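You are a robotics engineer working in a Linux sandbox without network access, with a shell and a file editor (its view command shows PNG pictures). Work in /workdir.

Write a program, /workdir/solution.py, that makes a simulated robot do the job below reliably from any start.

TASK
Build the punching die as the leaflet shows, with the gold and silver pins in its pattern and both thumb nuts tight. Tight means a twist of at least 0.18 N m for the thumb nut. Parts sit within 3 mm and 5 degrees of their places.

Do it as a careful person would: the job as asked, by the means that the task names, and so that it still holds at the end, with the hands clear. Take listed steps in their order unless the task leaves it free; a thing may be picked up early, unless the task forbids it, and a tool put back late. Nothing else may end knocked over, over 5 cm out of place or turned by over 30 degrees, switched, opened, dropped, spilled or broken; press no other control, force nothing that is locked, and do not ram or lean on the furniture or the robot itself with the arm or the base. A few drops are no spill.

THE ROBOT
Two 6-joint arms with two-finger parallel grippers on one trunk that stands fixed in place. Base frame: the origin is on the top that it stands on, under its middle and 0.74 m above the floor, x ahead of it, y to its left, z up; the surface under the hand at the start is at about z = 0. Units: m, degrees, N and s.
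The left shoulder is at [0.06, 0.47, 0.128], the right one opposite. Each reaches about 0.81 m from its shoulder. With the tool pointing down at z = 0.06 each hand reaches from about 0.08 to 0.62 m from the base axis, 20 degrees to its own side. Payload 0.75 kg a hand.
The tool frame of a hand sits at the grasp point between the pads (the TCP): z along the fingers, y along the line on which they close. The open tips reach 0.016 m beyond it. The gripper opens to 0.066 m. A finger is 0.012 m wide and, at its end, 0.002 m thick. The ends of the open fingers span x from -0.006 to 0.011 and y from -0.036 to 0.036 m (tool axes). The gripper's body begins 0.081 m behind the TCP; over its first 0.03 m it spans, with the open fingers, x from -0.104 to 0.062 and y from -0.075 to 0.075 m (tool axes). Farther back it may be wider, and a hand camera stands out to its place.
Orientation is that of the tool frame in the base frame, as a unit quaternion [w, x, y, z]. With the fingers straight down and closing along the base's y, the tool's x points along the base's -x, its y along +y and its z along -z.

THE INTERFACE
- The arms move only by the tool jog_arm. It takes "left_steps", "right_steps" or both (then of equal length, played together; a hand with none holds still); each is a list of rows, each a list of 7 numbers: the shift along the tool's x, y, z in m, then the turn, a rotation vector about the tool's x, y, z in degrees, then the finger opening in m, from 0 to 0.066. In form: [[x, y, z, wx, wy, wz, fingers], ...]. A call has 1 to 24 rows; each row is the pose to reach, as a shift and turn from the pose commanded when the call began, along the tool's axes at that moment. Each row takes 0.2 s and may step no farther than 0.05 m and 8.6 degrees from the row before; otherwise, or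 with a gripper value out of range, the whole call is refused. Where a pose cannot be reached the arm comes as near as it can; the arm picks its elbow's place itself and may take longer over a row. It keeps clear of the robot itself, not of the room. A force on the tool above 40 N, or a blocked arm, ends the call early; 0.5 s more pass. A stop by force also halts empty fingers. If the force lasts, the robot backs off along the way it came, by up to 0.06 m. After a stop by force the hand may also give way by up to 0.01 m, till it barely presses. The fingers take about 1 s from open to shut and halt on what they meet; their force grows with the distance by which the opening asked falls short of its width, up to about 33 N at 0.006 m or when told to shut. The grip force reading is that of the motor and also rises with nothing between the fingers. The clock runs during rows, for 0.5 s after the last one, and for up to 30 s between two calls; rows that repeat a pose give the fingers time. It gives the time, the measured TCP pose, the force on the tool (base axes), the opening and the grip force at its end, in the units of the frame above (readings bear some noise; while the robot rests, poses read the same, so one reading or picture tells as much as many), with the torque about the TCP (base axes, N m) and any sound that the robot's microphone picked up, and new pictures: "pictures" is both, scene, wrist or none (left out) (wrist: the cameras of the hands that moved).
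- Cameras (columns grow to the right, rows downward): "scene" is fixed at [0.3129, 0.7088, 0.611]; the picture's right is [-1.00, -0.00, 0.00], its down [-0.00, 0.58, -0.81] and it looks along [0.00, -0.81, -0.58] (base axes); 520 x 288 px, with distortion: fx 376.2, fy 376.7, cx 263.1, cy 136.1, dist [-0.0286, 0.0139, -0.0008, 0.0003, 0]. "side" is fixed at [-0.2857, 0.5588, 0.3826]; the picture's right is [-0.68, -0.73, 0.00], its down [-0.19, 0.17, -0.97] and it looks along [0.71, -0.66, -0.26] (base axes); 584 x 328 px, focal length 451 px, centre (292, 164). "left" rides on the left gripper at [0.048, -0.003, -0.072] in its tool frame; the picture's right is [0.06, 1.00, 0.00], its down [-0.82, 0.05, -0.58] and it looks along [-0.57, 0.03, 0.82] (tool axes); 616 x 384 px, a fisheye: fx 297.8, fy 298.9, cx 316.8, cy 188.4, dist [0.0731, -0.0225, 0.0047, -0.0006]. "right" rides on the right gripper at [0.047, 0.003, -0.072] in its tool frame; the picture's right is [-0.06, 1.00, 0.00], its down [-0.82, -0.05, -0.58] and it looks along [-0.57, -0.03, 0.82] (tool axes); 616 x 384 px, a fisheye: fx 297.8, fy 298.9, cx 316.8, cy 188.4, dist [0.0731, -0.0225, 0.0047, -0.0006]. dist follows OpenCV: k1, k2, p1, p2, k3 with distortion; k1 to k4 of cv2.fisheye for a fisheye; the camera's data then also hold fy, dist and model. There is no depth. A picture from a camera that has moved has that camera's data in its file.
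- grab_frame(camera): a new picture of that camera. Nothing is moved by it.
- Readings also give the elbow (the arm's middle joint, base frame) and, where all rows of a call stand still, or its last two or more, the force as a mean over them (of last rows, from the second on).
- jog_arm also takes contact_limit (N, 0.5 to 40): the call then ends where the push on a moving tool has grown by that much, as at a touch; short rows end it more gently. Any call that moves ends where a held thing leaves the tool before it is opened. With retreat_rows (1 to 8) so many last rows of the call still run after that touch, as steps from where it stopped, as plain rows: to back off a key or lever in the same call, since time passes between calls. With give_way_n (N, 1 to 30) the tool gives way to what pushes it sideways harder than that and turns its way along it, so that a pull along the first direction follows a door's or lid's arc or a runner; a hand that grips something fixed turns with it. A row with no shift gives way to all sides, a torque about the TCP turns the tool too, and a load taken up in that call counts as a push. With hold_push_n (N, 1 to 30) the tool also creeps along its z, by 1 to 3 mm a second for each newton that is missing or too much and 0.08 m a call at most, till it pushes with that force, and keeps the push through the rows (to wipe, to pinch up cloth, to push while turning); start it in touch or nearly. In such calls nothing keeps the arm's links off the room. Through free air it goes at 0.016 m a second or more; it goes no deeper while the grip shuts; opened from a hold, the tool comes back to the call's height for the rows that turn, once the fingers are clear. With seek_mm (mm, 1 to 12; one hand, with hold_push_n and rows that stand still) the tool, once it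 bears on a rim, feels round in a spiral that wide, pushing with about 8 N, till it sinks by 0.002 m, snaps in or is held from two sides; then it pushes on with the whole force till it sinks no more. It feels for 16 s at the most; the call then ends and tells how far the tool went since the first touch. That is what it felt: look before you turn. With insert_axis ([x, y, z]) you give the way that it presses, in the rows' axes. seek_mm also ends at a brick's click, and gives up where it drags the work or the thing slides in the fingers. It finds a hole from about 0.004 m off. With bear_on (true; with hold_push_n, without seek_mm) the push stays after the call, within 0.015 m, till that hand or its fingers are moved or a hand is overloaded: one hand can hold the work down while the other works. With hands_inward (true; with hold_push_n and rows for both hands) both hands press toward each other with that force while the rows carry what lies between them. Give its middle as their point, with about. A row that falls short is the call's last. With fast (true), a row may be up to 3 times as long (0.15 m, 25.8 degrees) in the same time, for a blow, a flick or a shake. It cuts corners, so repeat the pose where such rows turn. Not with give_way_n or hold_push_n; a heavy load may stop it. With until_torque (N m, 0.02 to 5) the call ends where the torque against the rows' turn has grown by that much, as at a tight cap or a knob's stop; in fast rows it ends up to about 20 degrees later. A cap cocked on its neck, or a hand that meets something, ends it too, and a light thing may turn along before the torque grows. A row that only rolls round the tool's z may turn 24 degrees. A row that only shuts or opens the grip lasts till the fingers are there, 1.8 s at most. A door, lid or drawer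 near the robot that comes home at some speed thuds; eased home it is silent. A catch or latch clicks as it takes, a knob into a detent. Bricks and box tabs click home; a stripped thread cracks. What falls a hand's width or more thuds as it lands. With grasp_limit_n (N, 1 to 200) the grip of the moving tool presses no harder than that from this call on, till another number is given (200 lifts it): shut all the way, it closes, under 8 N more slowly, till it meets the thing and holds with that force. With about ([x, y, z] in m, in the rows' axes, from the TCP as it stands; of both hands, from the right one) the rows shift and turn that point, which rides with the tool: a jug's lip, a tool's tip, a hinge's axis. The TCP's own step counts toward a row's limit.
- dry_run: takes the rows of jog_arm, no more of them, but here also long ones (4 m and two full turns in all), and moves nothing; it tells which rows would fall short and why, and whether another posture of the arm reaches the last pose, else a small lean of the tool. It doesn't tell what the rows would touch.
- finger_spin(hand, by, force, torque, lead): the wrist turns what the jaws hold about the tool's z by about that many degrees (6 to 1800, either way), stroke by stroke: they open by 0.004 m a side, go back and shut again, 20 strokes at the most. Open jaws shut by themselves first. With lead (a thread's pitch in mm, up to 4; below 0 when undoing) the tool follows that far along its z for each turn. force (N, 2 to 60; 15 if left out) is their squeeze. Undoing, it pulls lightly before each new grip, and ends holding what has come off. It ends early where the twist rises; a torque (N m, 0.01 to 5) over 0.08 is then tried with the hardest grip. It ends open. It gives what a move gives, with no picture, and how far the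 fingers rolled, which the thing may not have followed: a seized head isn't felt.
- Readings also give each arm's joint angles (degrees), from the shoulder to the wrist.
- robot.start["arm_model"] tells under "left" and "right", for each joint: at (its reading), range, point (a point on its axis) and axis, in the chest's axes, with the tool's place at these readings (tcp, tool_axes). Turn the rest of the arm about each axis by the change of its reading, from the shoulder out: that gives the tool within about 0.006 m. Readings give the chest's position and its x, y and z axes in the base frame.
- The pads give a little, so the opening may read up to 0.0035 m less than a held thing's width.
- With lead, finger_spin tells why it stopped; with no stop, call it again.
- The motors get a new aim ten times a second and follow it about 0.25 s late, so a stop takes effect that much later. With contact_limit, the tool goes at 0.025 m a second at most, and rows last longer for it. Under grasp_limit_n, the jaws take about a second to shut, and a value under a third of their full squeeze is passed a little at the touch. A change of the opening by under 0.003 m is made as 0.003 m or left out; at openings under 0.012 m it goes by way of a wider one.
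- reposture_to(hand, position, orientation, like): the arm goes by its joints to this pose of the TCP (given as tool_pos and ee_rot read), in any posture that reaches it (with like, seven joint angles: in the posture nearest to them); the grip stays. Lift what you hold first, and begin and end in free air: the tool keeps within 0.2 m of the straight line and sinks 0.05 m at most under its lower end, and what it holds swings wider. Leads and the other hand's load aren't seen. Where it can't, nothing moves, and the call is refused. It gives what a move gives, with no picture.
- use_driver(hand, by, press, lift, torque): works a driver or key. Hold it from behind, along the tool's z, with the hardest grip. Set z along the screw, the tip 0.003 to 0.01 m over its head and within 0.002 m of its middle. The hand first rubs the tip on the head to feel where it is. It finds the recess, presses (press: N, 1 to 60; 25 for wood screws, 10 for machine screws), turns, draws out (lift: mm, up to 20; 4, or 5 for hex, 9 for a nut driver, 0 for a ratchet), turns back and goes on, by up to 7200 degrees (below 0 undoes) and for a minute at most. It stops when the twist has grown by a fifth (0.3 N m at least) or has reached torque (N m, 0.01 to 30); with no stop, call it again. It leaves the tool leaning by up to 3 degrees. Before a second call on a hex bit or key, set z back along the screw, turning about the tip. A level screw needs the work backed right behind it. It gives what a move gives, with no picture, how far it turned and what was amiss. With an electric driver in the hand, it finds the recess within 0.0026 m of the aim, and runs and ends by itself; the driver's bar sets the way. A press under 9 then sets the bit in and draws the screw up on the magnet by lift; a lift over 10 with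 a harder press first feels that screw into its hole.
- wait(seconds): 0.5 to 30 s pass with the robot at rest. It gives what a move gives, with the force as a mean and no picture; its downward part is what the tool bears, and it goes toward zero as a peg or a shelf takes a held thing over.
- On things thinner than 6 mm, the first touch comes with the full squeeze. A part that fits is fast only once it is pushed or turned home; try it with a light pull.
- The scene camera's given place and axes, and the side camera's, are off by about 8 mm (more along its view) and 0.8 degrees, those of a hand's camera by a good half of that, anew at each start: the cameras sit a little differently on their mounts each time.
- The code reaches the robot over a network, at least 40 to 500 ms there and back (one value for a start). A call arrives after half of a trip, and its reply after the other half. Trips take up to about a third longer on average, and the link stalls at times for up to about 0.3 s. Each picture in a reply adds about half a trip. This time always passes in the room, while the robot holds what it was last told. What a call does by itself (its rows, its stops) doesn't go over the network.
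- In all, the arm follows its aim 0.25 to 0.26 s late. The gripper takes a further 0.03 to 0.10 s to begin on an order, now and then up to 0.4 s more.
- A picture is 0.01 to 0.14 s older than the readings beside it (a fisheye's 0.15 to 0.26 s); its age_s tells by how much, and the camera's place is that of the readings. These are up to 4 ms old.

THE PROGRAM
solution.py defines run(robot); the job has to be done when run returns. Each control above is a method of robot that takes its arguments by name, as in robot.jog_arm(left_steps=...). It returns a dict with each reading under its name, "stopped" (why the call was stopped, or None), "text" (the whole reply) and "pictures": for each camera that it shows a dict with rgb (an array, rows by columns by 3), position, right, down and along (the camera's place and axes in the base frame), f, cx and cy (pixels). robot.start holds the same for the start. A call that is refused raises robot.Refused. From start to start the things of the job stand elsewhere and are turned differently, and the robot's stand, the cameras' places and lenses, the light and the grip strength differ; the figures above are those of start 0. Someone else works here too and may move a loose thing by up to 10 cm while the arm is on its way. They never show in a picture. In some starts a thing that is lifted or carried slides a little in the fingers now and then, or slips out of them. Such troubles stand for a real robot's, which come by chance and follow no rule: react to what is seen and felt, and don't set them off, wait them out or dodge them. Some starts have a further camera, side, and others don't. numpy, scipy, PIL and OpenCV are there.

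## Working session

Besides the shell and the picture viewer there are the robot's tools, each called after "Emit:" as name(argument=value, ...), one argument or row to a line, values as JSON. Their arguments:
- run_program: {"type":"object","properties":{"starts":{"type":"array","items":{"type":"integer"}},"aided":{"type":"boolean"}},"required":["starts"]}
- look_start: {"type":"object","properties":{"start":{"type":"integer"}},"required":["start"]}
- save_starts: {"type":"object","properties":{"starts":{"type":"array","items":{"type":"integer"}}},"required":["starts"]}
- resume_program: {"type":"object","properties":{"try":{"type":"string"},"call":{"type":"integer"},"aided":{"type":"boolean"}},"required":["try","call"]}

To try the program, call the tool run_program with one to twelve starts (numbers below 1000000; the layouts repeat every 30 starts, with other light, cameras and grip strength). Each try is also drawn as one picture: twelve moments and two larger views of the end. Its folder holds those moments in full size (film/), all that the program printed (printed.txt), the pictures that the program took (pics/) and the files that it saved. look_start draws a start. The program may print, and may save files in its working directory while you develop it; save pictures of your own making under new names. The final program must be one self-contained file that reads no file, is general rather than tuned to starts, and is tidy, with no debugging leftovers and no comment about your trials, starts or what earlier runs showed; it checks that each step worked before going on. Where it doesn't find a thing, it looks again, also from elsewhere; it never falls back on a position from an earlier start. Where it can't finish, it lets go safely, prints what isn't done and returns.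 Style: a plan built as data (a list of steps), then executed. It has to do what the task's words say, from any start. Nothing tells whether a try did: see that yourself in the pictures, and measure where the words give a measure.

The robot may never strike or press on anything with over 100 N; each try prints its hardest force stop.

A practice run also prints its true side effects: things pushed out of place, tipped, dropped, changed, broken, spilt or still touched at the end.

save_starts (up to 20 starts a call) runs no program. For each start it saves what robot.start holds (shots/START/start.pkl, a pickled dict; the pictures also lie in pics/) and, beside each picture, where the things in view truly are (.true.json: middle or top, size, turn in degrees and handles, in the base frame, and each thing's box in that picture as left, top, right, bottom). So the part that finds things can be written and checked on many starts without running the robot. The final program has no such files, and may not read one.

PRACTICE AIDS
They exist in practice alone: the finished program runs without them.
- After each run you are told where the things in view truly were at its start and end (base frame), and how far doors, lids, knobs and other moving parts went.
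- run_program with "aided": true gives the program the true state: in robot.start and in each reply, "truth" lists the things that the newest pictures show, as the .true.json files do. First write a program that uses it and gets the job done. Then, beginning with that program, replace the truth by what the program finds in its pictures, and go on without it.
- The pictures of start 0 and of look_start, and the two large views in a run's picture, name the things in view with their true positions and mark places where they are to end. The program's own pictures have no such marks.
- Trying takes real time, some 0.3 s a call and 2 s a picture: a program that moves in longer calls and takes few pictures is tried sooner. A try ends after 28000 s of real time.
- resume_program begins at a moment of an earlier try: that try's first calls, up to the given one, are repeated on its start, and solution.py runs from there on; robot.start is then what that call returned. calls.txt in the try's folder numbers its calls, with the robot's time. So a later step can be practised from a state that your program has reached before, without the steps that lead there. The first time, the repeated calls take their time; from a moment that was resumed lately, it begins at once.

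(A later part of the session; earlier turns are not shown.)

Emit:
run_program(
  starts=[262,263,264,265,266,267,268,269,270,271,272,273],
)

```text
start 262: the program ran to its end; ended at 1509 s after 967 calls; force stops 0; side effects: none; picture: runs/049_start262/film.png
truly, at the start (base frame, m): guide bar middle [0.371, -0.255, 0.019], turned -19.0 degrees; pin carrier middle [0.335, -0.357, 0.016], turned -19.0 degrees; pressure bar middle [0.353, -0.307, 0.016], turned -19.0 degrees; long punch pin middle [0.427, 0.068, 0.032], turned -91.0 degrees; short punch pin middle [0.428, 0.104, 0.03], turned -91.0 degrees; long punch pin middle [0.426, 0.032, 0.032], turned -91.0 degrees; short punch pin middle [0.425, -0.004, 0.03], turned -91.0 degrees; short punch pin middle [0.423, -0.112, 0.03], turned -91.0 degrees; long punch pin middle [0.424, -0.04, 0.032], turned -91.0 degrees; short punch pin middle [0.422, -0.147, 0.03], turned -91.0 degrees; long punch pin middle [0.424, -0.076, 0.032], turned -91.0 degrees; brass spacer middle [0.269, 0.286, 0.021], turned -87.0 degrees; urethane buffer middle [0.329, 0.289, 0.02], turned -87.0 degrees; brass spacer middle [0.272, 0.226, 0.021], turned -87.0 degrees; urethane buffer middle [0.332, 0.229, 0.02], turned -87.0 degrees; thumb nut middle [0.389, 0.292, 0.017], turned 93.0 degrees
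truly, at the end (base frame, m): guide bar middle [0.297, -0.025, 0.03], turned 90.0 degrees; pin carrier middle [0.297, -0.025, 0.061], turned 90.0 degrees; pressure bar middle [0.296, -0.025, 0.078], turned 90.0 degrees; long punch pin middle [0.296, 0.064, 0.049], turned -105.0 degrees; short punch pin middle [0.296, 0.039, 0.051], turned -120.0 degrees; long punch pin middle [0.297, 0.013, 0.049], turned -105.0 degrees; short punch pin middle [0.297, -0.012, 0.051], turned -135.0 degrees; short punch pin middle [0.297, -0.037, 0.051], turned -75.0 degrees; long punch pin middle [0.297, -0.063, 0.049], turned -75.0 degrees; short punch pin middle [0.297, -0.088, 0.051], turned -60.0 degrees; long punch pin middle [0.297, -0.114, 0.049], turned -92.0 degrees; brass spacer middle [0.297, 0.097, 0.02], turned -104.0 degrees; urethane buffer middle [0.297, 0.097, 0.047], turned -104.0 degrees; brass spacer middle [0.297, -0.147, 0.02], turned -135.0 degrees; urethane buffer middle [0.297, -0.147, 0.047], turned -134.0 degrees; thumb nut middle [0.297, 0.097, 0.089], turned -113.0 degrees
The punching die is built and both thumb nuts are tight.

start 263: the program ran to its end; ended at 1566 s after 948 calls; force stops 0; side effects: none; picture: runs/049_start263/film.png
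truly, at the start (base frame, m): guide bar middle [0.312, -0.253, 0.019], turned 4.0 degrees; pin carrier middle [0.319, -0.361, 0.016], turned 4.0 degrees; pressure bar middle [0.315, -0.308, 0.016], turned 4.0 degrees; long punch pin middle [0.381, 0.051, 0.032], turned -91.0 degrees; short punch pin middle [0.382, 0.087, 0.03], turned -91.0 degrees; long punch pin middle [0.381, 0.015, 0.032], turned -91.0 degrees; short punch pin middle [0.38, -0.021, 0.03], turned -91.0 degrees; short punch pin middle [0.378, -0.129, 0.03], turned -91.0 degrees; long punch pin middle [0.38, -0.057, 0.032], turned -91.0 degrees; short punch pin middle [0.378, -0.165, 0.03], turned -91.0 degrees; long punch pin middle [0.379, -0.093, 0.032], turned -91.0 degrees; brass spacer middle [0.282, 0.257, 0.021], turned -104.0 degrees; urethane buffer middle [0.34, 0.242, 0.02], turned -104.0 degrees; brass spacer middle [0.268, 0.198, 0.021], turned -104.0 degrees; urethane buffer middle [0.326, 0.184, 0.02], turned -104.0 degrees; thumb nut middle [0.399, 0.228, 0.017], turned 76.0 degrees
truly, at the end (base frame, m): guide bar middle [0.297, -0.025, 0.03], turned 90.0 degrees; pin carrier middle [0.297, -0.024, 0.061], turned 90.0 degrees; pressure bar middle [0.296, -0.025, 0.078], turned 90.0 degrees; long punch pin middle [0.297, 0.064, 0.049], turned -90.0 degrees; short punch pin middle [0.297, 0.039, 0.051], turned -105.0 degrees; long punch pin middle [0.297, 0.014, 0.049], turned -90.0 degrees; short punch pin middle [0.297, -0.012, 0.051], turned -105.0 degrees; short punch pin middle [0.297, -0.037, 0.051], turned -75.0 degrees; long punch pin middle [0.298, -0.062, 0.049], turned -92.0 degrees; short punch pin middle [0.298, -0.088, 0.051], turned -75.0 degrees; long punch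 pin middle [0.298, -0.113, 0.049], turned -75.0 degrees; urethane buffer middle [0.297, 0.098, 0.046], turned -120.0 degrees; urethane buffer middle [0.297, -0.146, 0.047], turned -152.0 degrees; thumb nut middle [0.297, 0.097, 0.089], turned -146.0 degrees; thumb nut middle [0.297, -0.147, 0.089], turned 56.0 degrees; binding disc middle [0.276, 0.401, 0.026], turned -90.0 degrees
The punching die is built and both thumb nuts are tight.

start 264: the program ran to its end; ended at 1896 s after 979 calls; force stops 0; side effects: none; picture: runs/049_start264/film.png
truly, at the start (base frame, m): guide bar middle [0.38, -0.223, 0.019], turned 4.0 degrees; pin carrier middle [0.388, -0.331, 0.016], turned 4.0 degrees; pressure bar middle [0.384, -0.278, 0.016], turned 4.0 degrees; long punch pin middle [0.411, 0.08, 0.032], turned -93.0 degrees; short punch pin middle [0.413, 0.116, 0.03], turned -93.0 degrees; long punch pin middle [0.409, 0.044, 0.032], turned -93.0 degrees; short punch pin middle [0.408, 0.008, 0.03], turned -93.0 degrees; short punch pin middle [0.402, -0.1, 0.03], turned -93.0 degrees; long punch pin middle [0.406, -0.028, 0.032], turned -93.0 degrees; short punch pin middle [0.401, -0.136, 0.03], turned -93.0 degrees; long punch pin middle [0.404, -0.064, 0.032], turned -93.0 degrees; brass spacer middle [0.154, 0.236, 0.021], turned -81.0 degrees; urethane buffer middle [0.213, 0.246, 0.02], turned -81.0 degrees; brass spacer middle [0.163, 0.177, 0.021], turned -81.0 degrees; urethane buffer middle [0.222, 0.186, 0.02], turned -81.0 degrees; thumb nut middle [0.272, 0.255, 0.017], turned 99.0 degrees
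truly, at the end (base frame, m): guide bar middle [0.297, -0.025, 0.03], turned 90.0 degrees; pin carrier middle [0.297, -0.025, 0.061], turned 90.0 degrees; pressure bar middle [0.296, -0.024, 0.078], turned 90.0 degrees; urethane buffer middle [0.297, 0.097, 0.046], turned -95.0 degrees; brass spacer middle [0.297, -0.147, 0.02], turned -84.0 degrees; urethane buffer middle [0.297, -0.147, 0.047], turned -105.0 degrees; thumb nut middle [0.297, 0.097, 0.089], turned -116.0 degrees; thumb nut middle [0.297, -0.147, 0.089], turned 71.0 degrees; binding disc middle [0.276, 0.401, 0.026], turned -90.0 degrees; binding disc middle [0.276, 0.439, 0.026], turned -90.0 degrees; binding disc middle [0.276, 0.363, 0.026], turned -90.0 degrees; binding disc middle [0.276, 0.477, 0.026], turned -90.0 degrees; binding disc middle [0.338, 0.401, 0.026], turned -90.0 degrees; binding disc middle [0.338, 0.439, 0.026], turned -90.0 degrees; binding disc middle [0.338, 0.363, 0.026], turned -90.0 degrees; binding disc middle [0.338, 0.477, 0.026], turned -90.0 degrees
The punching die is built and both thumb nuts are tight.

start 265: the program ran to its end; ended at 755 s after 276 calls; force stops 0; side effects: none; picture: runs/049_start265/film.png
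truly, at the start (base frame, m): guide bar middle [0.403, -0.223, 0.019], turned 1.0 degrees; pin carrier middle [0.404, -0.331, 0.016], turned 1.0 degrees; pressure bar middle [0.403, -0.278, 0.016], turned 1.0 degrees; long punch pin middle [0.454, 0.075, 0.032], turned -109.0 degrees; short punch pin middle [0.466, 0.109, 0.03], turned -109.0 degrees; long punch pin middle [0.442, 0.041, 0.032], turned -109.0 degrees; short punch pin middle [0.43, 0.007, 0.03], turned -109.0 degrees; short punch pin middle [0.394, -0.094, 0.03], turned -109.0 degrees; long punch pin middle [0.418, -0.026, 0.032], turned -109.0 degrees; short punch pin middle [0.382, -0.128, 0.03], turned -109.0 degrees; long punch pin middle [0.406, -0.06, 0.032], turned -109.0 degrees; brass spacer middle [0.254, 0.267, 0.021], turned -80.0 degrees; urethane buffer middle [0.313, 0.278, 0.02], turned -80.0 degrees; brass spacer middle [0.265, 0.208, 0.021], turned -80.0 degrees; urethane buffer middle [0.324, 0.219, 0.02], turned -80.0 degrees; thumb nut middle [0.372, 0.288, 0.017], turned 100.0 degrees
truly, at the end (base frame, m): guide bar middle [0.403, -0.223, 0.019], turned 1.0 degrees; pin carrier middle [0.404, -0.331, 0.016], turned 1.0 degrees; pressure bar middle [0.403, -0.278, 0.016], turned 1.0 degrees; long punch pin middle [0.454, 0.075, 0.032], turned -109.0 degrees; short punch pin middle [0.466, 0.109, 0.03], turned -109.0 degrees; long punch pin middle [0.442, 0.041, 0.032], turned -109.0 degrees; short punch pin middle [0.43, 0.007, 0.03], turned -109.0 degrees; short punch pin middle [0.394, -0.094, 0.03], turned -109.0 degrees; long punch pin middle [0.418, -0.026, 0.032], turned -109.0 degrees; short punch pin middle [0.382, -0.128, 0.03], turned -109.0 degrees; long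 punch pin middle [0.406, -0.06, 0.032], turned -109.0 degrees; brass spacer middle [0.297, 0.097, 0.021], turned -98.0 degrees; urethane buffer middle [0.313, 0.278, 0.02], turned -80.0 degrees; brass spacer middle [0.234, -0.261, 0.012], turned 75.0 degrees; urethane buffer middle [0.324, 0.219, 0.02], turned -80.0 degrees; thumb nut middle [0.372, 0.288, 0.017], turned 100.0 degrees
Stopped because the spacer is not where it was. Not done: mount spacer right; mount guide bar right; mount buffer left; mount buffer right; mount pin carrier right; mount gold pin left; mount gold pin left; mount gold pin right; mount gold pin right; mount silver pin right; mount silver pin right; mount silver pin left; mount silver pin left; mount pressure bar right; mount thumb nut left; mount thumb nut right; screw right; screw left; screw right; screw left; screw right.

start 266: the program ran to its end; ended at 1568 s after 971 calls; force stops 0; side effects: none; picture: runs/049_start266/film.png
truly, at the start (base frame, m): guide bar middle [0.422, -0.275, 0.019], turned -26.0 degrees; pin carrier middle [0.375, -0.372, 0.016], turned -26.0 degrees; pressure bar middle [0.398, -0.324, 0.016], turned -26.0 degrees; long punch pin middle [0.479, 0.064, 0.032], turned -116.0 degrees; short punch pin middle [0.494, 0.096, 0.03], turned -116.0 degrees; long punch pin middle [0.463, 0.032, 0.032], turned -116.0 degrees; short punch pin middle [0.447, -0.001, 0.03], turned -116.0 degrees; short punch pin middle [0.4, -0.098, 0.03], turned -116.0 degrees; long punch pin middle [0.432, -0.033, 0.032], turned -116.0 degrees; short punch pin middle [0.385, -0.13, 0.03], turned -116.0 degrees; long punch pin middle [0.416, -0.066, 0.032], turned -116.0 degrees; brass spacer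 middle [0.171, 0.289, 0.021], turned -107.0 degrees; urethane buffer middle [0.229, 0.271, 0.02], turned -107.0 degrees; brass spacer middle [0.153, 0.231, 0.021], turned -107.0 degrees; urethane buffer middle [0.211, 0.213, 0.02], turned -107.0 degrees; thumb nut middle [0.286, 0.252, 0.017], turned 73.0 degrees
truly, at the end (base frame, m): guide bar middle [0.297, -0.025, 0.03], turned 90.0 degrees; pin carrier middle [0.297, -0.024, 0.061], turned 90.0 degrees; pressure bar middle [0.296, -0.025, 0.078], turned 90.0 degrees; long punch pin middle [0.297, 0.064, 0.049], turned -137.0 degrees; short punch pin middle [0.297, 0.039, 0.051], turned -151.0 degrees; long punch pin middle [0.297, 0.014, 0.049], turned -136.0 degrees; short punch pin middle [0.297, -0.012, 0.051], turned -135.0 degrees; short punch pin middle [0.297, -0.037, 0.051], turned -105.0 degrees; long punch pin middle [0.297, -0.062, 0.049], turned -105.0 degrees; short punch pin middle [0.297, -0.088, 0.051], turned -105.0 degrees; long punch pin middle [0.297, -0.113, 0.049], turned -105.0 degrees; brass spacer middle [0.297, 0.097, 0.02], turned -104.0 degrees; urethane buffer middle [0.297, 0.097, 0.047], turned -120.0 degrees; brass spacer middle [0.297, -0.148, 0.02], turned -134.0 degrees; urethane buffer middle [0.297, -0.147, 0.047], turned -135.0 degrees; thumb nut middle [0.297, 0.097, 0.089], turned -134.0 degrees
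The punching die is built and both thumb nuts are tight.

start 267: the program ran to its end; ended at 1639 s after 971 calls; force stops 0; side effects: none; picture: runs/049_start267/film.png
truly, at the start (base frame, m): guide bar middle [0.308, -0.24, 0.019], turned 17.0 degrees; pin carrier middle [0.338, -0.344, 0.016], turned 17.0 degrees; pressure bar middle [0.323, -0.293, 0.016], turned 17.0 degrees; long punch pin middle [0.422, 0.066, 0.032], turned -88.0 degrees; short punch pin middle [0.421, 0.102, 0.03], turned -88.0 degrees; long punch pin middle [0.424, 0.03, 0.032], turned -88.0 degrees; short punch pin middle [0.425, -0.006, 0.03], turned -88.0 degrees; short punch pin middle [0.429, -0.114, 0.03], turned -88.0 degrees; long punch pin middle [0.426, -0.042, 0.032], turned -88.0 degrees; short punch pin middle [0.431, -0.15, 0.03], turned -88.0 degrees; long punch pin middle [0.428, -0.078, 0.032], turned -88.0 degrees; brass spacer middle [0.351, 0.234, 0.021], turned -64.0 degrees; urethane buffer middle [0.405, 0.26, 0.02], turned -64.0 degrees; brass spacer middle [0.377, 0.18, 0.021], turned -64.0 degrees; urethane buffer middle [0.431, 0.206, 0.02], turned -64.0 degrees; thumb nut middle [0.459, 0.286, 0.017], turned 116.0 degrees
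truly, at the end (base frame, m): guide bar middle [0.296, -0.026, 0.03], turned 90.0 degrees; pin carrier middle [0.296, -0.026, 0.061], turned 90.0 degrees; pressure bar middle [0.296, -0.026, 0.078], turned 90.0 degrees; long punch pin middle [0.296, 0.063, 0.049], turned -105.0 degrees; short punch pin middle [0.297, 0.038, 0.051], turned -105.0 degrees; long punch pin middle [0.296, 0.013, 0.049], turned -105.0 degrees; short punch pin middle [0.296, -0.013, 0.051], turned -135.0 degrees; short punch pin middle [0.296, -0.038, 0.051], turned -75.0 degrees; long punch pin middle [0.296, -0.063, 0.049], turned -75.0 degrees; short punch pin middle [0.296, -0.089, 0.051], turned -76.0 degrees; long punch pin middle [0.296, -0.114, 0.049], turned -76.0 degrees; brass spacer middle [0.297, 0.097, 0.02], turned -93.0 degrees; urethane buffer middle [0.297, 0.097, 0.046], turned -92.0 degrees; brass spacer middle [0.296, -0.148, 0.02], turned -106.0 degrees; urethane buffer middle [0.295, -0.147, 0.047], turned -121.0 degrees; thumb nut middle [0.297, 0.097, 0.089], turned -169.0 degrees
The punching die is built and both thumb nuts are tight.

start 268: the program ran to its end; ended at 1705 s after 911 calls; force stops 0; side effects: none; picture: runs/049_start268/film.png
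truly, at the start (base frame, m): guide bar middle [0.291, -0.278, 0.019], turned -3.0 degrees; pin carrier middle [0.285, -0.386, 0.016], turned -3.0 degrees; pressure bar middle [0.288, -0.333, 0.016], turned -3.0 degrees; long punch pin middle [0.445, 0.053, 0.032], turned -102.0 degrees; short punch pin middle [0.453, 0.089, 0.03], turned -102.0 degrees; long punch pin middle [0.438, 0.018, 0.032], turned -102.0 degrees; short punch pin middle [0.431, -0.017, 0.03], turned -102.0 degrees; short punch pin middle [0.41, -0.123, 0.03], turned -102.0 degrees; long punch pin middle [0.424, -0.052, 0.032], turned -102.0 degrees; short punch pin middle [0.402, -0.158, 0.03], turned -102.0 degrees; long punch pin middle [0.417, -0.088, 0.032], turned -102.0 degrees; brass spacer middle [0.232, 0.292, 0.021], turned -108.0 degrees; urethane buffer middle [0.289, 0.273, 0.02], turned -108.0 degrees; brass spacer middle [0.213, 0.235, 0.021], turned -108.0 degrees; urethane buffer middle [0.27, 0.216, 0.02], turned -108.0 degrees; thumb nut middle [0.346, 0.254, 0.017], turned 72.0 degrees
truly, at the end (base frame, m): guide bar middle [0.297, -0.025, 0.03], turned 90.0 degrees; pin carrier middle [0.297, -0.025, 0.061], turned 90.0 degrees; pressure bar middle [0.296, -0.025, 0.078], turned 90.0 degrees; long punch pin middle [0.297, 0.063, 0.049], turned -120.0 degrees; short punch pin middle [0.297, 0.038, 0.051], turned -121.0 degrees; long punch pin middle [0.297, 0.012, 0.049], turned -119.0 degrees; long punch pin middle [0.297, -0.063, 0.049], turned -91.0 degrees; brass spacer middle [0.297, 0.097, 0.02], turned -119.0 degrees; urethane buffer middle [0.297, 0.097, 0.046], turned -135.0 degrees; brass spacer middle [0.297, -0.148, 0.02], turned -136.0 degrees;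 urethane buffer middle [0.297, -0.147, 0.047], turned -154.0 degrees; thumb nut middle [0.297, 0.097, 0.089], turned -153.0 degrees; thumb nut middle [0.297, -0.147, 0.089], turned -45.0 degrees; binding disc middle [0.276, 0.401, 0.026], turned -90.0 degrees; binding disc middle [0.276, 0.439, 0.026], turned -90.0 degrees; binding disc middle [0.276, 0.363, 0.026], turned -90.0 degrees
The punching die is built and both thumb nuts are tight.

start 269: the program ran to its end; ended at 1818 s after 982 calls; force stops 0; side effects: none; picture: runs/049_start269/film.png
truly, at the start (base frame, m): guide bar middle [0.354, -0.249, 0.019], turned 18.0 degrees; pin carrier middle [0.387, -0.352, 0.016], turned 18.0 degrees; pressure bar middle [0.371, -0.301, 0.016], turned 18.0 degrees; long punch pin middle [0.415, 0.067, 0.032], turned -96.0 degrees; short punch pin middle [0.419, 0.103, 0.03], turned -96.0 degrees; long punch pin middle [0.412, 0.031, 0.032], turned -96.0 degrees; short punch pin middle [0.408, -0.005, 0.03], turned -96.0 degrees; short punch pin middle [0.397, -0.112, 0.03], turned -96.0 degrees; long punch pin middle [0.405, -0.041, 0.032], turned -96.0 degrees; short punch pin middle [0.394, -0.148, 0.03], turned -96.0 degrees; long punch pin middle [0.401, -0.076, 0.032], turned -96.0 degrees; brass spacer middle [0.281, 0.26, 0.021], turned -95.0 degrees; urethane buffer middle [0.341, 0.255, 0.02], turned -95.0 degrees; brass spacer middle [0.276, 0.2, 0.021], turned -95.0 degrees; urethane buffer middle [0.336, 0.195, 0.02], turned -95.0 degrees; thumb nut middle [0.401, 0.25, 0.017], turned 85.0 degrees
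truly, at the end (base frame, m): guide bar middle [0.297, -0.025, 0.03], turned 90.0 degrees; pin carrier middle [0.297, -0.025, 0.061], turned 90.0 degrees; pressure bar middle [0.296, -0.024, 0.078], turned 90.0 degrees; long punch pin middle [0.297, 0.063, 0.049], turned -105.0 degrees; short punch pin middle [0.297, 0.039, 0.051], turned -105.0 degrees; long punch pin middle [0.297, 0.013, 0.049], turned -105.0 degrees; short punch pin middle [0.297, -0.012, 0.051], turned -135.0 degrees; short punch pin middle [0.298, -0.037, 0.051], turned -75.0 degrees; long punch pin middle [0.298, -0.063, 0.049], turned -92.0 degrees; short punch pin middle [0.298, -0.088, 0.051], turned -75.0 degrees; long punch pin middle [0.298, -0.114, 0.049], turned -75.0 degrees; brass spacer middle [0.297, 0.097, 0.02], turned -105.0 degrees; urethane buffer middle [0.297, 0.097, 0.046], turned -121.0 degrees; brass spacer middle [0.297, -0.147, 0.02], turned -149.0 degrees; urethane buffer middle [0.297, -0.147, 0.047], turned -134.0 degrees; thumb nut middle [0.297, 0.097, 0.089], turned 179.0 degrees
The punching die is built and both thumb nuts are tight.

start 270: the program ran to its end; ended at 1558 s after 997 calls; force stops 0; side effects: none; picture: runs/049_start270/film.png
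truly, at the start (base frame, m): guide bar middle [0.399, -0.254, 0.019], turned 13.0 degrees; pin carrier middle [0.423, -0.359, 0.016], turned 13.0 degrees; pressure bar middle [0.411, -0.307, 0.016], turned 13.0 degrees; long punch pin middle [0.442, 0.046, 0.032], turned -85.0 degrees; short punch pin middle [0.439, 0.082, 0.03], turned -85.0 degrees; long punch pin middle [0.445, 0.01, 0.032], turned -85.0 degrees; short punch pin middle [0.448, -0.026, 0.03], turned -85.0 degrees; short punch pin middle [0.457, -0.133, 0.03], turned -85.0 degrees; long punch pin middle [0.451, -0.062, 0.032], turned -85.0 degrees; short punch pin middle [0.459, -0.169, 0.03], turned -85.0 degrees; long punch pin middle [0.454, -0.097, 0.032], turned -85.0 degrees; brass spacer middle [0.353, 0.231, 0.021], turned -84.0 degrees; urethane buffer middle [0.413, 0.237, 0.02], turned -84.0 degrees; brass spacer middle [0.359, 0.172, 0.021], turned -84.0 degrees; urethane buffer middle [0.419, 0.178, 0.02], turned -84.0 degrees; thumb nut middle [0.473, 0.243, 0.017], turned 96.0 degrees
truly, at the end (base frame, m): guide bar middle [0.297, -0.025, 0.03], turned 90.0 degrees; pin carrier middle [0.297, -0.025, 0.061], turned 90.0 degrees; pressure bar middle [0.296, -0.025, 0.078], turned 90.0 degrees; long punch pin middle [0.296, 0.064, 0.049], turned -89.0 degrees; short punch pin middle [0.297, 0.039, 0.051], turned -105.0 degrees; long punch pin middle [0.297, 0.013, 0.049], turned -94.0 degrees; short punch pin middle [0.297, -0.012, 0.051], turned -105.0 degrees; short punch pin middle [0.297, -0.038, 0.051], turned -61.0 degrees; long punch pin middle [0.297, -0.063, 0.049], turned -75.0 degrees; short punch pin middle [0.297, -0.088, 0.051], turned -59.0 degrees; long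 punch pin middle [0.297, -0.114, 0.049], turned -75.0 degrees; brass spacer middle [0.297, 0.097, 0.02], turned -103.0 degrees; urethane buffer middle [0.297, 0.097, 0.046], turned -105.0 degrees; brass spacer middle [0.296, -0.147, 0.02], turned -123.0 degrees; urethane buffer middle [0.296, -0.148, 0.047], turned -135.0 degrees; thumb nut middle [0.297, 0.097, 0.089], turned -164.0 degrees
The punching die is built and both thumb nuts are tight.

start 271: the program ran to its end; ended at 1918 s after 980 calls; force stops 0; side effects: none; picture: runs/049_start271/film.png
truly, at the start (base frame, m): guide bar middle [0.341, -0.289, 0.019], turned -26.0 degrees; pin carrier middle [0.293, -0.385, 0.016], turned -26.0 degrees; pressure bar middle [0.317, -0.338, 0.016], turned -26.0 degrees; long punch pin middle [0.399, 0.081, 0.032], turned -84.0 degrees; short punch pin middle [0.396, 0.116, 0.03], turned -84.0 degrees; long punch pin middle [0.403, 0.045, 0.032], turned -84.0 degrees; short punch pin middle [0.407, 0.009, 0.03], turned -84.0 degrees; short punch pin middle [0.418, -0.098, 0.03], turned -84.0 degrees; long punch pin middle [0.41, -0.027, 0.032], turned -84.0 degrees; short punch pin middle [0.421, -0.134, 0.03], turned -84.0 degrees; long punch pin middle [0.414, -0.063, 0.032], turned -84.0 degrees; brass spacer middle [0.265, 0.296, 0.021], turned -114.0 degrees; urethane buffer middle [0.32, 0.272, 0.02], turned -114.0 degrees; brass spacer middle [0.24, 0.242, 0.021], turned -114.0 degrees; urethane buffer middle [0.295, 0.217, 0.02], turned -114.0 degrees; thumb nut middle [0.374, 0.247, 0.017], turned 66.0 degrees
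truly, at the end (base frame, m): guide bar middle [0.297, -0.025, 0.03], turned 90.0 degrees; pin carrier middle [0.297, -0.025, 0.061], turned 90.0 degrees; pressure bar middle [0.296, -0.025, 0.078], turned 90.0 degrees; long punch pin middle [0.296, 0.063, 0.049], turned -90.0 degrees; short punch pin middle [0.297, 0.038, 0.051], turned -105.0 degrees; long punch pin middle [0.297, 0.012, 0.049], turned -90.0 degrees; short punch pin middle [0.297, -0.013, 0.051], turned -105.0 degrees; short punch pin middle [0.297, -0.038, 0.051], turned -60.0 degrees; long punch pin middle [0.297, -0.064, 0.049], turned -74.0 degrees; short punch pin middle [0.297, -0.089, 0.051], turned -75.0 degrees; long punch pin middle [0.297, -0.114, 0.049], turned -74.0 degrees; brass spacer middle [0.297, 0.097, 0.02], turned -135.0 degrees; urethane buffer middle [0.297, 0.097, 0.046], turned -135.0 degrees; brass spacer middle [0.297, -0.147, 0.02], turned -149.0 degrees; urethane buffer middle [0.297, -0.147, 0.047], turned -166.0 degrees; thumb nut middle [0.297, 0.097, 0.089], turned -160.0 degrees
The punching die is built and both thumb nuts are tight.

start 272: the program ran to its end; ended at 1633 s after 1001 calls; force stops 0; side effects: none; picture: runs/049_start272/film.png
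truly, at the start (base frame, m): guide bar middle [0.304, -0.231, 0.019], turned -5.0 degrees; pin carrier middle [0.296, -0.338, 0.016], turned -5.0 degrees; pressure bar middle [0.3, -0.286, 0.016], turned -5.0 degrees; long punch pin middle [0.442, 0.075, 0.032], turned -105.0 degrees; short punch pin middle [0.451, 0.11, 0.03], turned -105.0 degrees; long punch pin middle [0.433, 0.04, 0.032], turned -105.0 degrees; short punch pin middle [0.424, 0.005, 0.03], turned -105.0 degrees; short punch pin middle [0.396, -0.099, 0.03], turned -105.0 degrees; long punch pin middle [0.415, -0.03, 0.032], turned -105.0 degrees; short punch pin middle [0.387, -0.134, 0.03], turned -105.0 degrees; long punch pin middle [0.406, -0.064, 0.032], turned -105.0 degrees; brass spacer middle [0.193, 0.288, 0.021], turned -114.0 degrees; urethane buffer middle [0.248, 0.264, 0.02], turned -114.0 degrees; brass spacer middle [0.169, 0.233, 0.021], turned -114.0 degrees; urethane buffer middle [0.224, 0.209, 0.02], turned -114.0 degrees; thumb nut middle [0.303, 0.24, 0.017], turned 66.0 degrees
truly, at the end (base frame, m): guide bar middle [0.297, -0.025, 0.03], turned 90.0 degrees; pin carrier middle [0.297, -0.025, 0.061], turned 90.0 degrees; pressure bar middle [0.297, -0.025, 0.078], turned 90.0 degrees; long punch pin middle [0.296, 0.064, 0.049], turned -120.0 degrees; short punch pin middle [0.297, 0.038, 0.051], turned -120.0 degrees; long punch pin middle [0.297, 0.013, 0.049], turned -120.0 degrees; short punch pin middle [0.297, -0.013, 0.051], turned -135.0 degrees; short punch pin middle [0.297, -0.038, 0.051], turned -90.0 degrees; long punch pin middle [0.297, -0.063, 0.049], turned -90.0 degrees; short punch pin middle [0.297, -0.089, 0.051], turned -90.0 degrees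; long punch pin middle [0.297, -0.114, 0.049], turned -90.0 degrees; brass spacer middle [0.297, 0.098, 0.02], turned -120.0 degrees; urethane buffer middle [0.297, 0.098, 0.046], turned -121.0 degrees; brass spacer middle [0.297, -0.147, 0.02], turned -133.0 degrees; urethane buffer middle [0.297, -0.147, 0.047], turned -152.0 degrees; thumb nut middle [0.297, 0.097, 0.089], turned -165.0 degrees
The punching die is built and both thumb nuts are tight.

start 273: the program ran to its end; ended at 1700 s after 998 calls; force stops 0; side effects: none; picture: runs/049_start273/film.png
truly, at the start (base frame, m): guide bar middle [0.367, -0.282, 0.019], turned -15.0 degrees; pin carrier middle [0.339, -0.387, 0.016], turned -15.0 degrees; pressure bar middle [0.353, -0.335, 0.016], turned -15.0 degrees; long punch pin middle [0.453, 0.035, 0.032], turned -99.0 degrees; short punch pin middle [0.458, 0.071, 0.03], turned -99.0 degrees; long punch pin middle [0.447, 0.0, 0.032], turned -99.0 degrees; short punch pin middle [0.441, -0.036, 0.03], turned -99.0 degrees; short punch pin middle [0.424, -0.143, 0.03], turned -99.0 degrees; long punch pin middle [0.436, -0.071, 0.032], turned -99.0 degrees; short punch pin middle [0.419, -0.178, 0.03], turned -99.0 degrees; long punch pin middle [0.43, -0.107, 0.032], turned -99.0 degrees; brass spacer middle [0.254, 0.239, 0.021], turned -93.0 degrees; urethane buffer middle [0.314, 0.236, 0.02], turned -93.0 degrees; brass spacer middle [0.251, 0.179, 0.021], turned -93.0 degrees; urethane buffer middle [0.311, 0.176, 0.02], turned -93.0 degrees; thumb nut middle [0.374, 0.233, 0.017], turned 87.0 degrees
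truly, at the end (base frame, m): guide bar middle [0.297, -0.025, 0.03], turned 90.0 degrees; pin carrier middle [0.296, -0.025, 0.061], turned 90.0 degrees; pressure bar middle [0.296, -0.025, 0.078], turned 90.0 degrees; long punch pin middle [0.296, 0.064, 0.049], turned -104.0 degrees; short punch pin middle [0.297, 0.038, 0.051], turned -135.0 degrees; long punch pin middle [0.297, 0.013, 0.049], turned -127.0 degrees; short punch pin middle [0.297, -0.013, 0.051], turned -135.0 degrees; short punch pin middle [0.297, -0.038, 0.051], turned -75.0 degrees; long punch pin middle [0.297, -0.063, 0.049], turned -75.0 degrees; short punch pin middle [0.297, -0.088, 0.051], turned -75.0 degrees; long punch pin middle [0.297, -0.114, 0.049], turned -90.0 degrees; brass spacer middle [0.297, 0.097, 0.02], turned -104.0 degrees; urethane buffer middle [0.297, 0.097, 0.046], turned -104.0 degrees; brass spacer middle [0.297, -0.147, 0.02], turned -122.0 degrees; urethane buffer middle [0.297, -0.147, 0.047], turned -135.0 degrees; thumb nut middle [0.297, 0.097, 0.089], turned -142.0 degrees
The punching die is built and both thumb nuts are tight.
```

```bash
cd /workdir && cmp solution.py final_v47.py && echo same; ls runs/049_start265; cat runs/049_start265/printed.txt; tail -40 runs/049_start265/calls.txt | cut -c1-260; grep -c "left the tool" runs/049_start*/calls.txt
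```

```text
same
calls.txt
film
film.png
pics
printed.txt
solution.py
Stopped because the spacer is not where it was. Not done: mount spacer right; mount guide bar right; mount buffer left; mount buffer right; mount pin carrier right; mount gold pin left; mount gold pin left; mount gold pin right; mount gold pin right; mount silver pin right; mount silver pin right; mount silver pin left; mount silver pin left; mount pressure bar right; mount thumb nut left; mount thumb nut right; screw right; screw left; screw right; screw left; screw right.
237 647.8 s jog_arm
238 649.1 s jog_arm
239 650.3 s jog_arm
240 652.8 s jog_arm
241 658.4 s jog_arm
242 661.5 s jog_arm
243 662.5 s jog_arm
244 667.9 s jog_arm
245 668.9 s jog_arm
246 675.1 s jog_arm
247 676.1 s jog_arm
248 682.0 s jog_arm
249 683.2 s jog_arm
250 684.7 s jog_arm
251 686.0 s jog_arm
252 687.2 s jog_arm
253 689.7 s jog_arm
254 692.3 s jog_arm
255 693.3 s jog_arm
256 698.8 s jog_arm
257 699.8 s jog_arm
258 706.3 s jog_arm
259 707.3 s jog_arm
260 713.4 s jog_arm
261 714.4 s jog_arm
262 720.5 s jog_arm
263 721.6 s jog_arm
264 726.4 s jog_arm
265 727.4 s jog_arm
266 732.7 s jog_arm
267 733.7 s jog_arm
268 739.3 s jog_arm
269 740.3 s jog_arm
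270 742.2 s jog_arm
271 743.2 s jog_arm
272 744.8 s jog_arm
273 746.0 s jog_arm
274 747.2 s jog_arm
275 749.9 s jog_arm
276 755.1 s jog_arm
runs/049_start262/calls.txt:0
runs/049_start263/calls.txt:0
runs/049_start264/calls.txt:0
runs/049_start265/calls.txt:0
runs/049_start266/calls.txt:0
runs/049_start267/calls.txt:0
runs/049_start268/calls.txt:0
runs/049_start269/calls.txt:0
runs/049_start270/calls.txt:0
runs/049_start271/calls.txt:0
runs/049_start272/calls.txt:0
runs/049_start273/calls.txt:0
```

View /workdir/runs/049_start265/film.png

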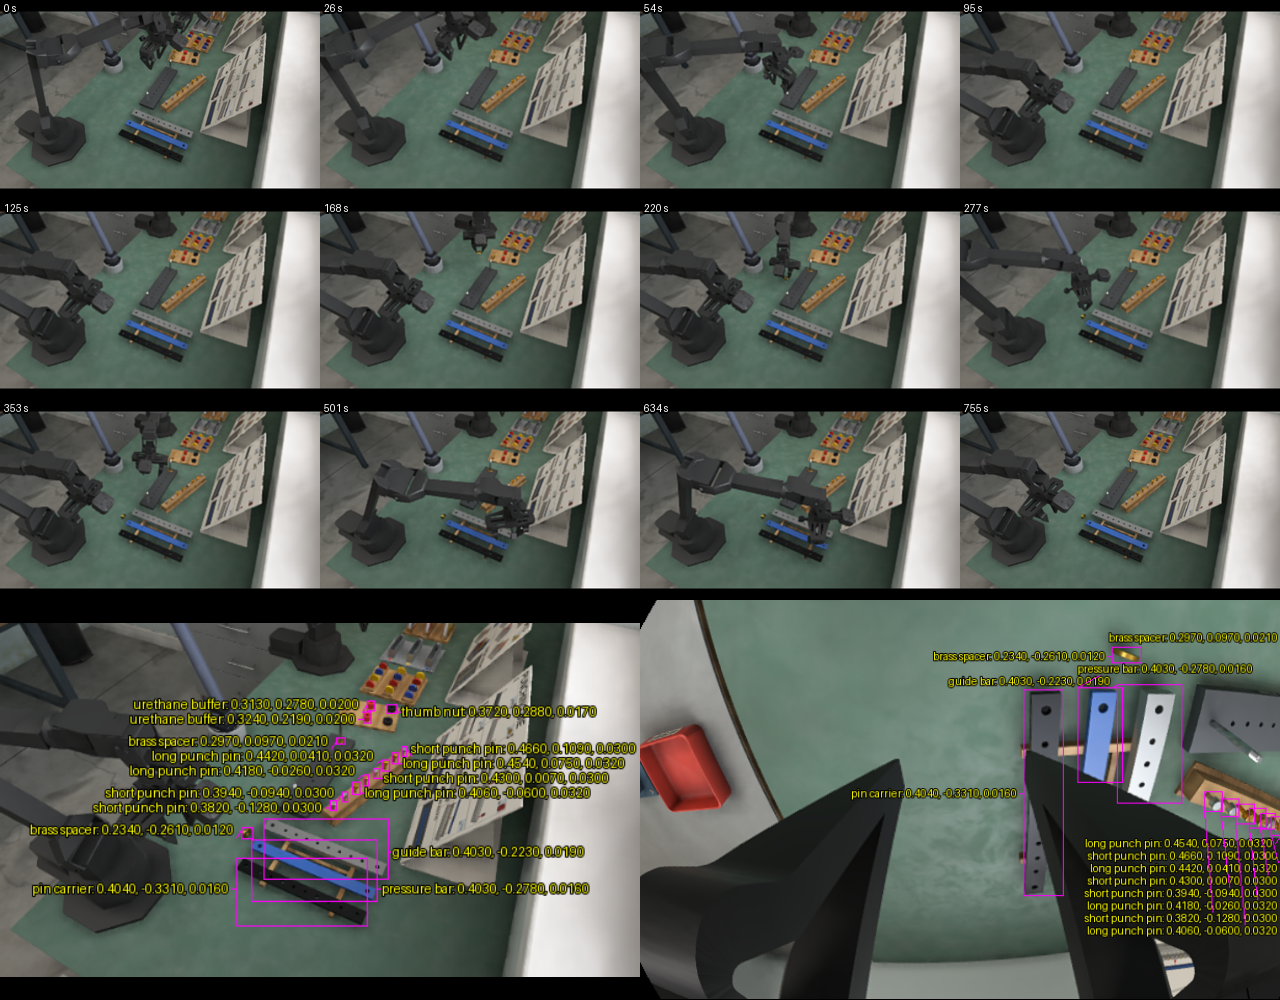

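```bash
cd /workdir && sed -n 1,140p runs/049_start265/calls.txt | cut -c1-120 | awk '{printf "%s | ", $0} NR%6==0{print ""}'; echo; ls runs/049_start265/pics | wc -l; ls runs/049_start265/pics | grep png | tr '\n' ' '; ls runs/049_start265/film
```

```text
1 0.9 s reposture_to | 2 5.1 s jog_arm | 3 6.1 s reposture_to | 4 8.2 s jog_arm | 5 9.2 s jog_arm | 6 11.6 s jog_arm | 
7 12.6 s jog_arm | 8 15.4 s jog_arm | 9 16.4 s jog_arm | 10 18.2 s reposture_to | 11 22.0 s jog_arm | 12 25.8 s jog_arm | 
13 26.9 s jog_arm | 14 32.6 s jog_arm | 15 33.7 s jog_arm | 16 34.7 s jog_arm | 17 40.1 s jog_arm | 18 41.1 s jog_arm | 
19 44.2 s jog_arm | 20 45.2 s jog_arm | 21 48.4 s jog_arm | 22 49.4 s jog_arm | 23 54.0 s jog_arm | 24 55.0 s jog_arm | 
25 59.7 s jog_arm | 26 60.7 s jog_arm | 27 66.6 s jog_arm | 28 68.6 s jog_arm | 29 69.7 s jog_arm | 30 73.1 s jog_arm | 
31 74.2 s jog_arm | 32 77.6 s jog_arm | 33 78.7 s jog_arm | 34 80.8 s jog_arm | 35 81.8 s jog_arm | 36 88.0 s jog_arm | 
37 89.2 s jog_arm | 38 94.5 s jog_arm | 39 99.8 s jog_arm | 40 100.8 s jog_arm | 41 103.4 s jog_arm | 42 104.4 s jog_arm | 
43 109.0 s jog_arm | 44 110.0 s jog_arm | 45 114.8 s jog_arm | 46 115.8 s jog_arm | 47 119.8 s jog_arm | 48 120.8 s jog_arm | 
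49 124.9 s jog_arm | 50 129.8 s jog_arm | 51 130.8 s jog_arm | 52 136.2 s jog_arm | 53 141.3 s jog_arm | 54 142.4 s jog_arm | 
55 148.3 s jog_arm | 56 149.4 s jog_arm | 57 151.4 s jog_arm | 58 152.4 s jog_arm | 59 153.9 s jog_arm | 60 155.1 s jog_arm | 
61 156.9 s jog_arm | 62 158.2 s jog_arm | 63 159.3 s jog_arm | 64 160.8 s jog_arm | 65 163.0 s jog_arm | 66 164.1 s jog_arm | 
67 168.3 s jog_arm | 68 169.3 s jog_arm | 69 171.6 s jog_arm | 70 172.7 s jog_arm | 71 174.8 s jog_arm | 72 175.8 s jog_arm | 
73 180.1 s jog_arm | 74 181.6 s jog_arm | 75 182.8 s jog_arm | 76 184.1 s jog_arm | 77 185.3 s jog_arm | 78 186.5 s jog_arm | 
79 187.8 s jog_arm | 80 189.0 s jog_arm | 81 192.2 s jog_arm | 82 193.2 s jog_arm | 83 197.4 s jog_arm | 84 198.5 s jog_arm | 
85 200.4 s jog_arm | 86 201.5 s jog_arm | 87 203.4 s jog_arm | 88 204.6 s jog_arm | 89 205.6 s jog_arm | 90 207.2 s jog_arm | 
91 209.5 s jog_arm | 92 210.5 s jog_arm | 93 220.4 s jog_arm | 94 221.5 s jog_arm | 95 223.3 s jog_arm | 96 224.6 s jog_arm | 
97 228.2 s jog_arm | 98 233.9 s jog_arm | 99 236.0 s jog_arm | 100 241.6 s jog_arm | 101 243.4 s jog_arm | 102 244.5 s jog_arm | 
103 246.4 s jog_arm | 104 247.4 s jog_arm | 105 248.9 s jog_arm | 106 250.5 s jog_arm | 107 251.7 s jog_arm | 108 253.1 s jog_arm | 
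109 255.4 s jog_arm | 110 256.4 s jog_arm | 111 261.0 s jog_arm | 112 262.3 s jog_arm | 113 263.5 s jog_arm | 114 264.7 s jog_arm | 
115 266.0 s jog_arm | 116 267.6 s jog_arm | 117 268.6 s reposture_to | 118 271.1 s jog_arm | 119 272.1 s jog_arm | 120 277.0 s jog_arm | 
121 278.1 s jog_arm | 122 283.4 s jog_arm | 123 284.4 s jog_arm | 124 290.2 s jog_arm | 125 291.2 s jog_arm | 126 297.0 s jog_arm | 
127 298.1 s jog_arm | 128 305.6 s jog_arm | 129 306.6 s jog_arm | 130 311.7 s jog_arm | 131 312.7 s jog_arm | 132 319.2 s jog_arm | 
133 320.2 s jog_arm | 134 325.6 s jog_arm | 135 330.8 s jog_arm | 136 331.9 s jog_arm | 137 337.0 s jog_arm | 138 338.0 s jog_arm | 
139 344.6 s jog_arm | 140 345.7 s jog_arm | 
204
000_left.png 000_right.png 000_scene.png 000_side.png 006_left.png 009_left.png 011_left.png 017_right.png 021_right.png 024_right.png 026_right.png 029_right.png 032_right.png 035_right.png 039_right.png 042_right.png 044_right.png 047_right.png 050_right.png 055_left.png 057_left.png 060_left.png 063_left.png 065_left.png 069_right.png 073_left.png 076_left.png 078_left.png 084_left.png 087_left.png 090_left.png 092_left.png 094_left.png 106_left.png 108_left.png 110_left.png 114_left.png 117_left.png 120_left.png 129_right.png 132_right.png 135_right.png 138_right.png 148_right.png 151_right.png 153_right.png 155_right.png 158_right.png 160_right.png 162_right.png 165_right.png 169_left.png 171_left.png 173_left.png 176_left.png 178_left.png 180_left.png 183_left.png 185_left.png 191_right.png 198_right.png 201_right.png 203_right.png 206_right.png 209_right.png 211_right.png 213_right.png 215_right.png 219_left.png 221_left.png 227_right.png 233_right.png 235_right.png 238_right.png 240_right.png 242_right.png 244_right.png 246_right.png 249_right.png 255_right.png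 257_right.png 259_right.png 262_right.png 264_right.png 270_right.png 272_right.png 274_right.png 277_right.png 280_right.png 287_right.png 290_right.png 292_right.png 294_right.png 300_right.png 302_right.png 305_right.png 307_right.png 309_right.png 311_right.png 313_right.png 315_right.png 317_right.png 00_0s.png
01_26s.png
02_54s.png
03_95s.png
04_125s.png
05_168s.png
06_220s.png
07_277s.png
08_353s.png
09_501s.png
10_634s.png
11_755s.png
```

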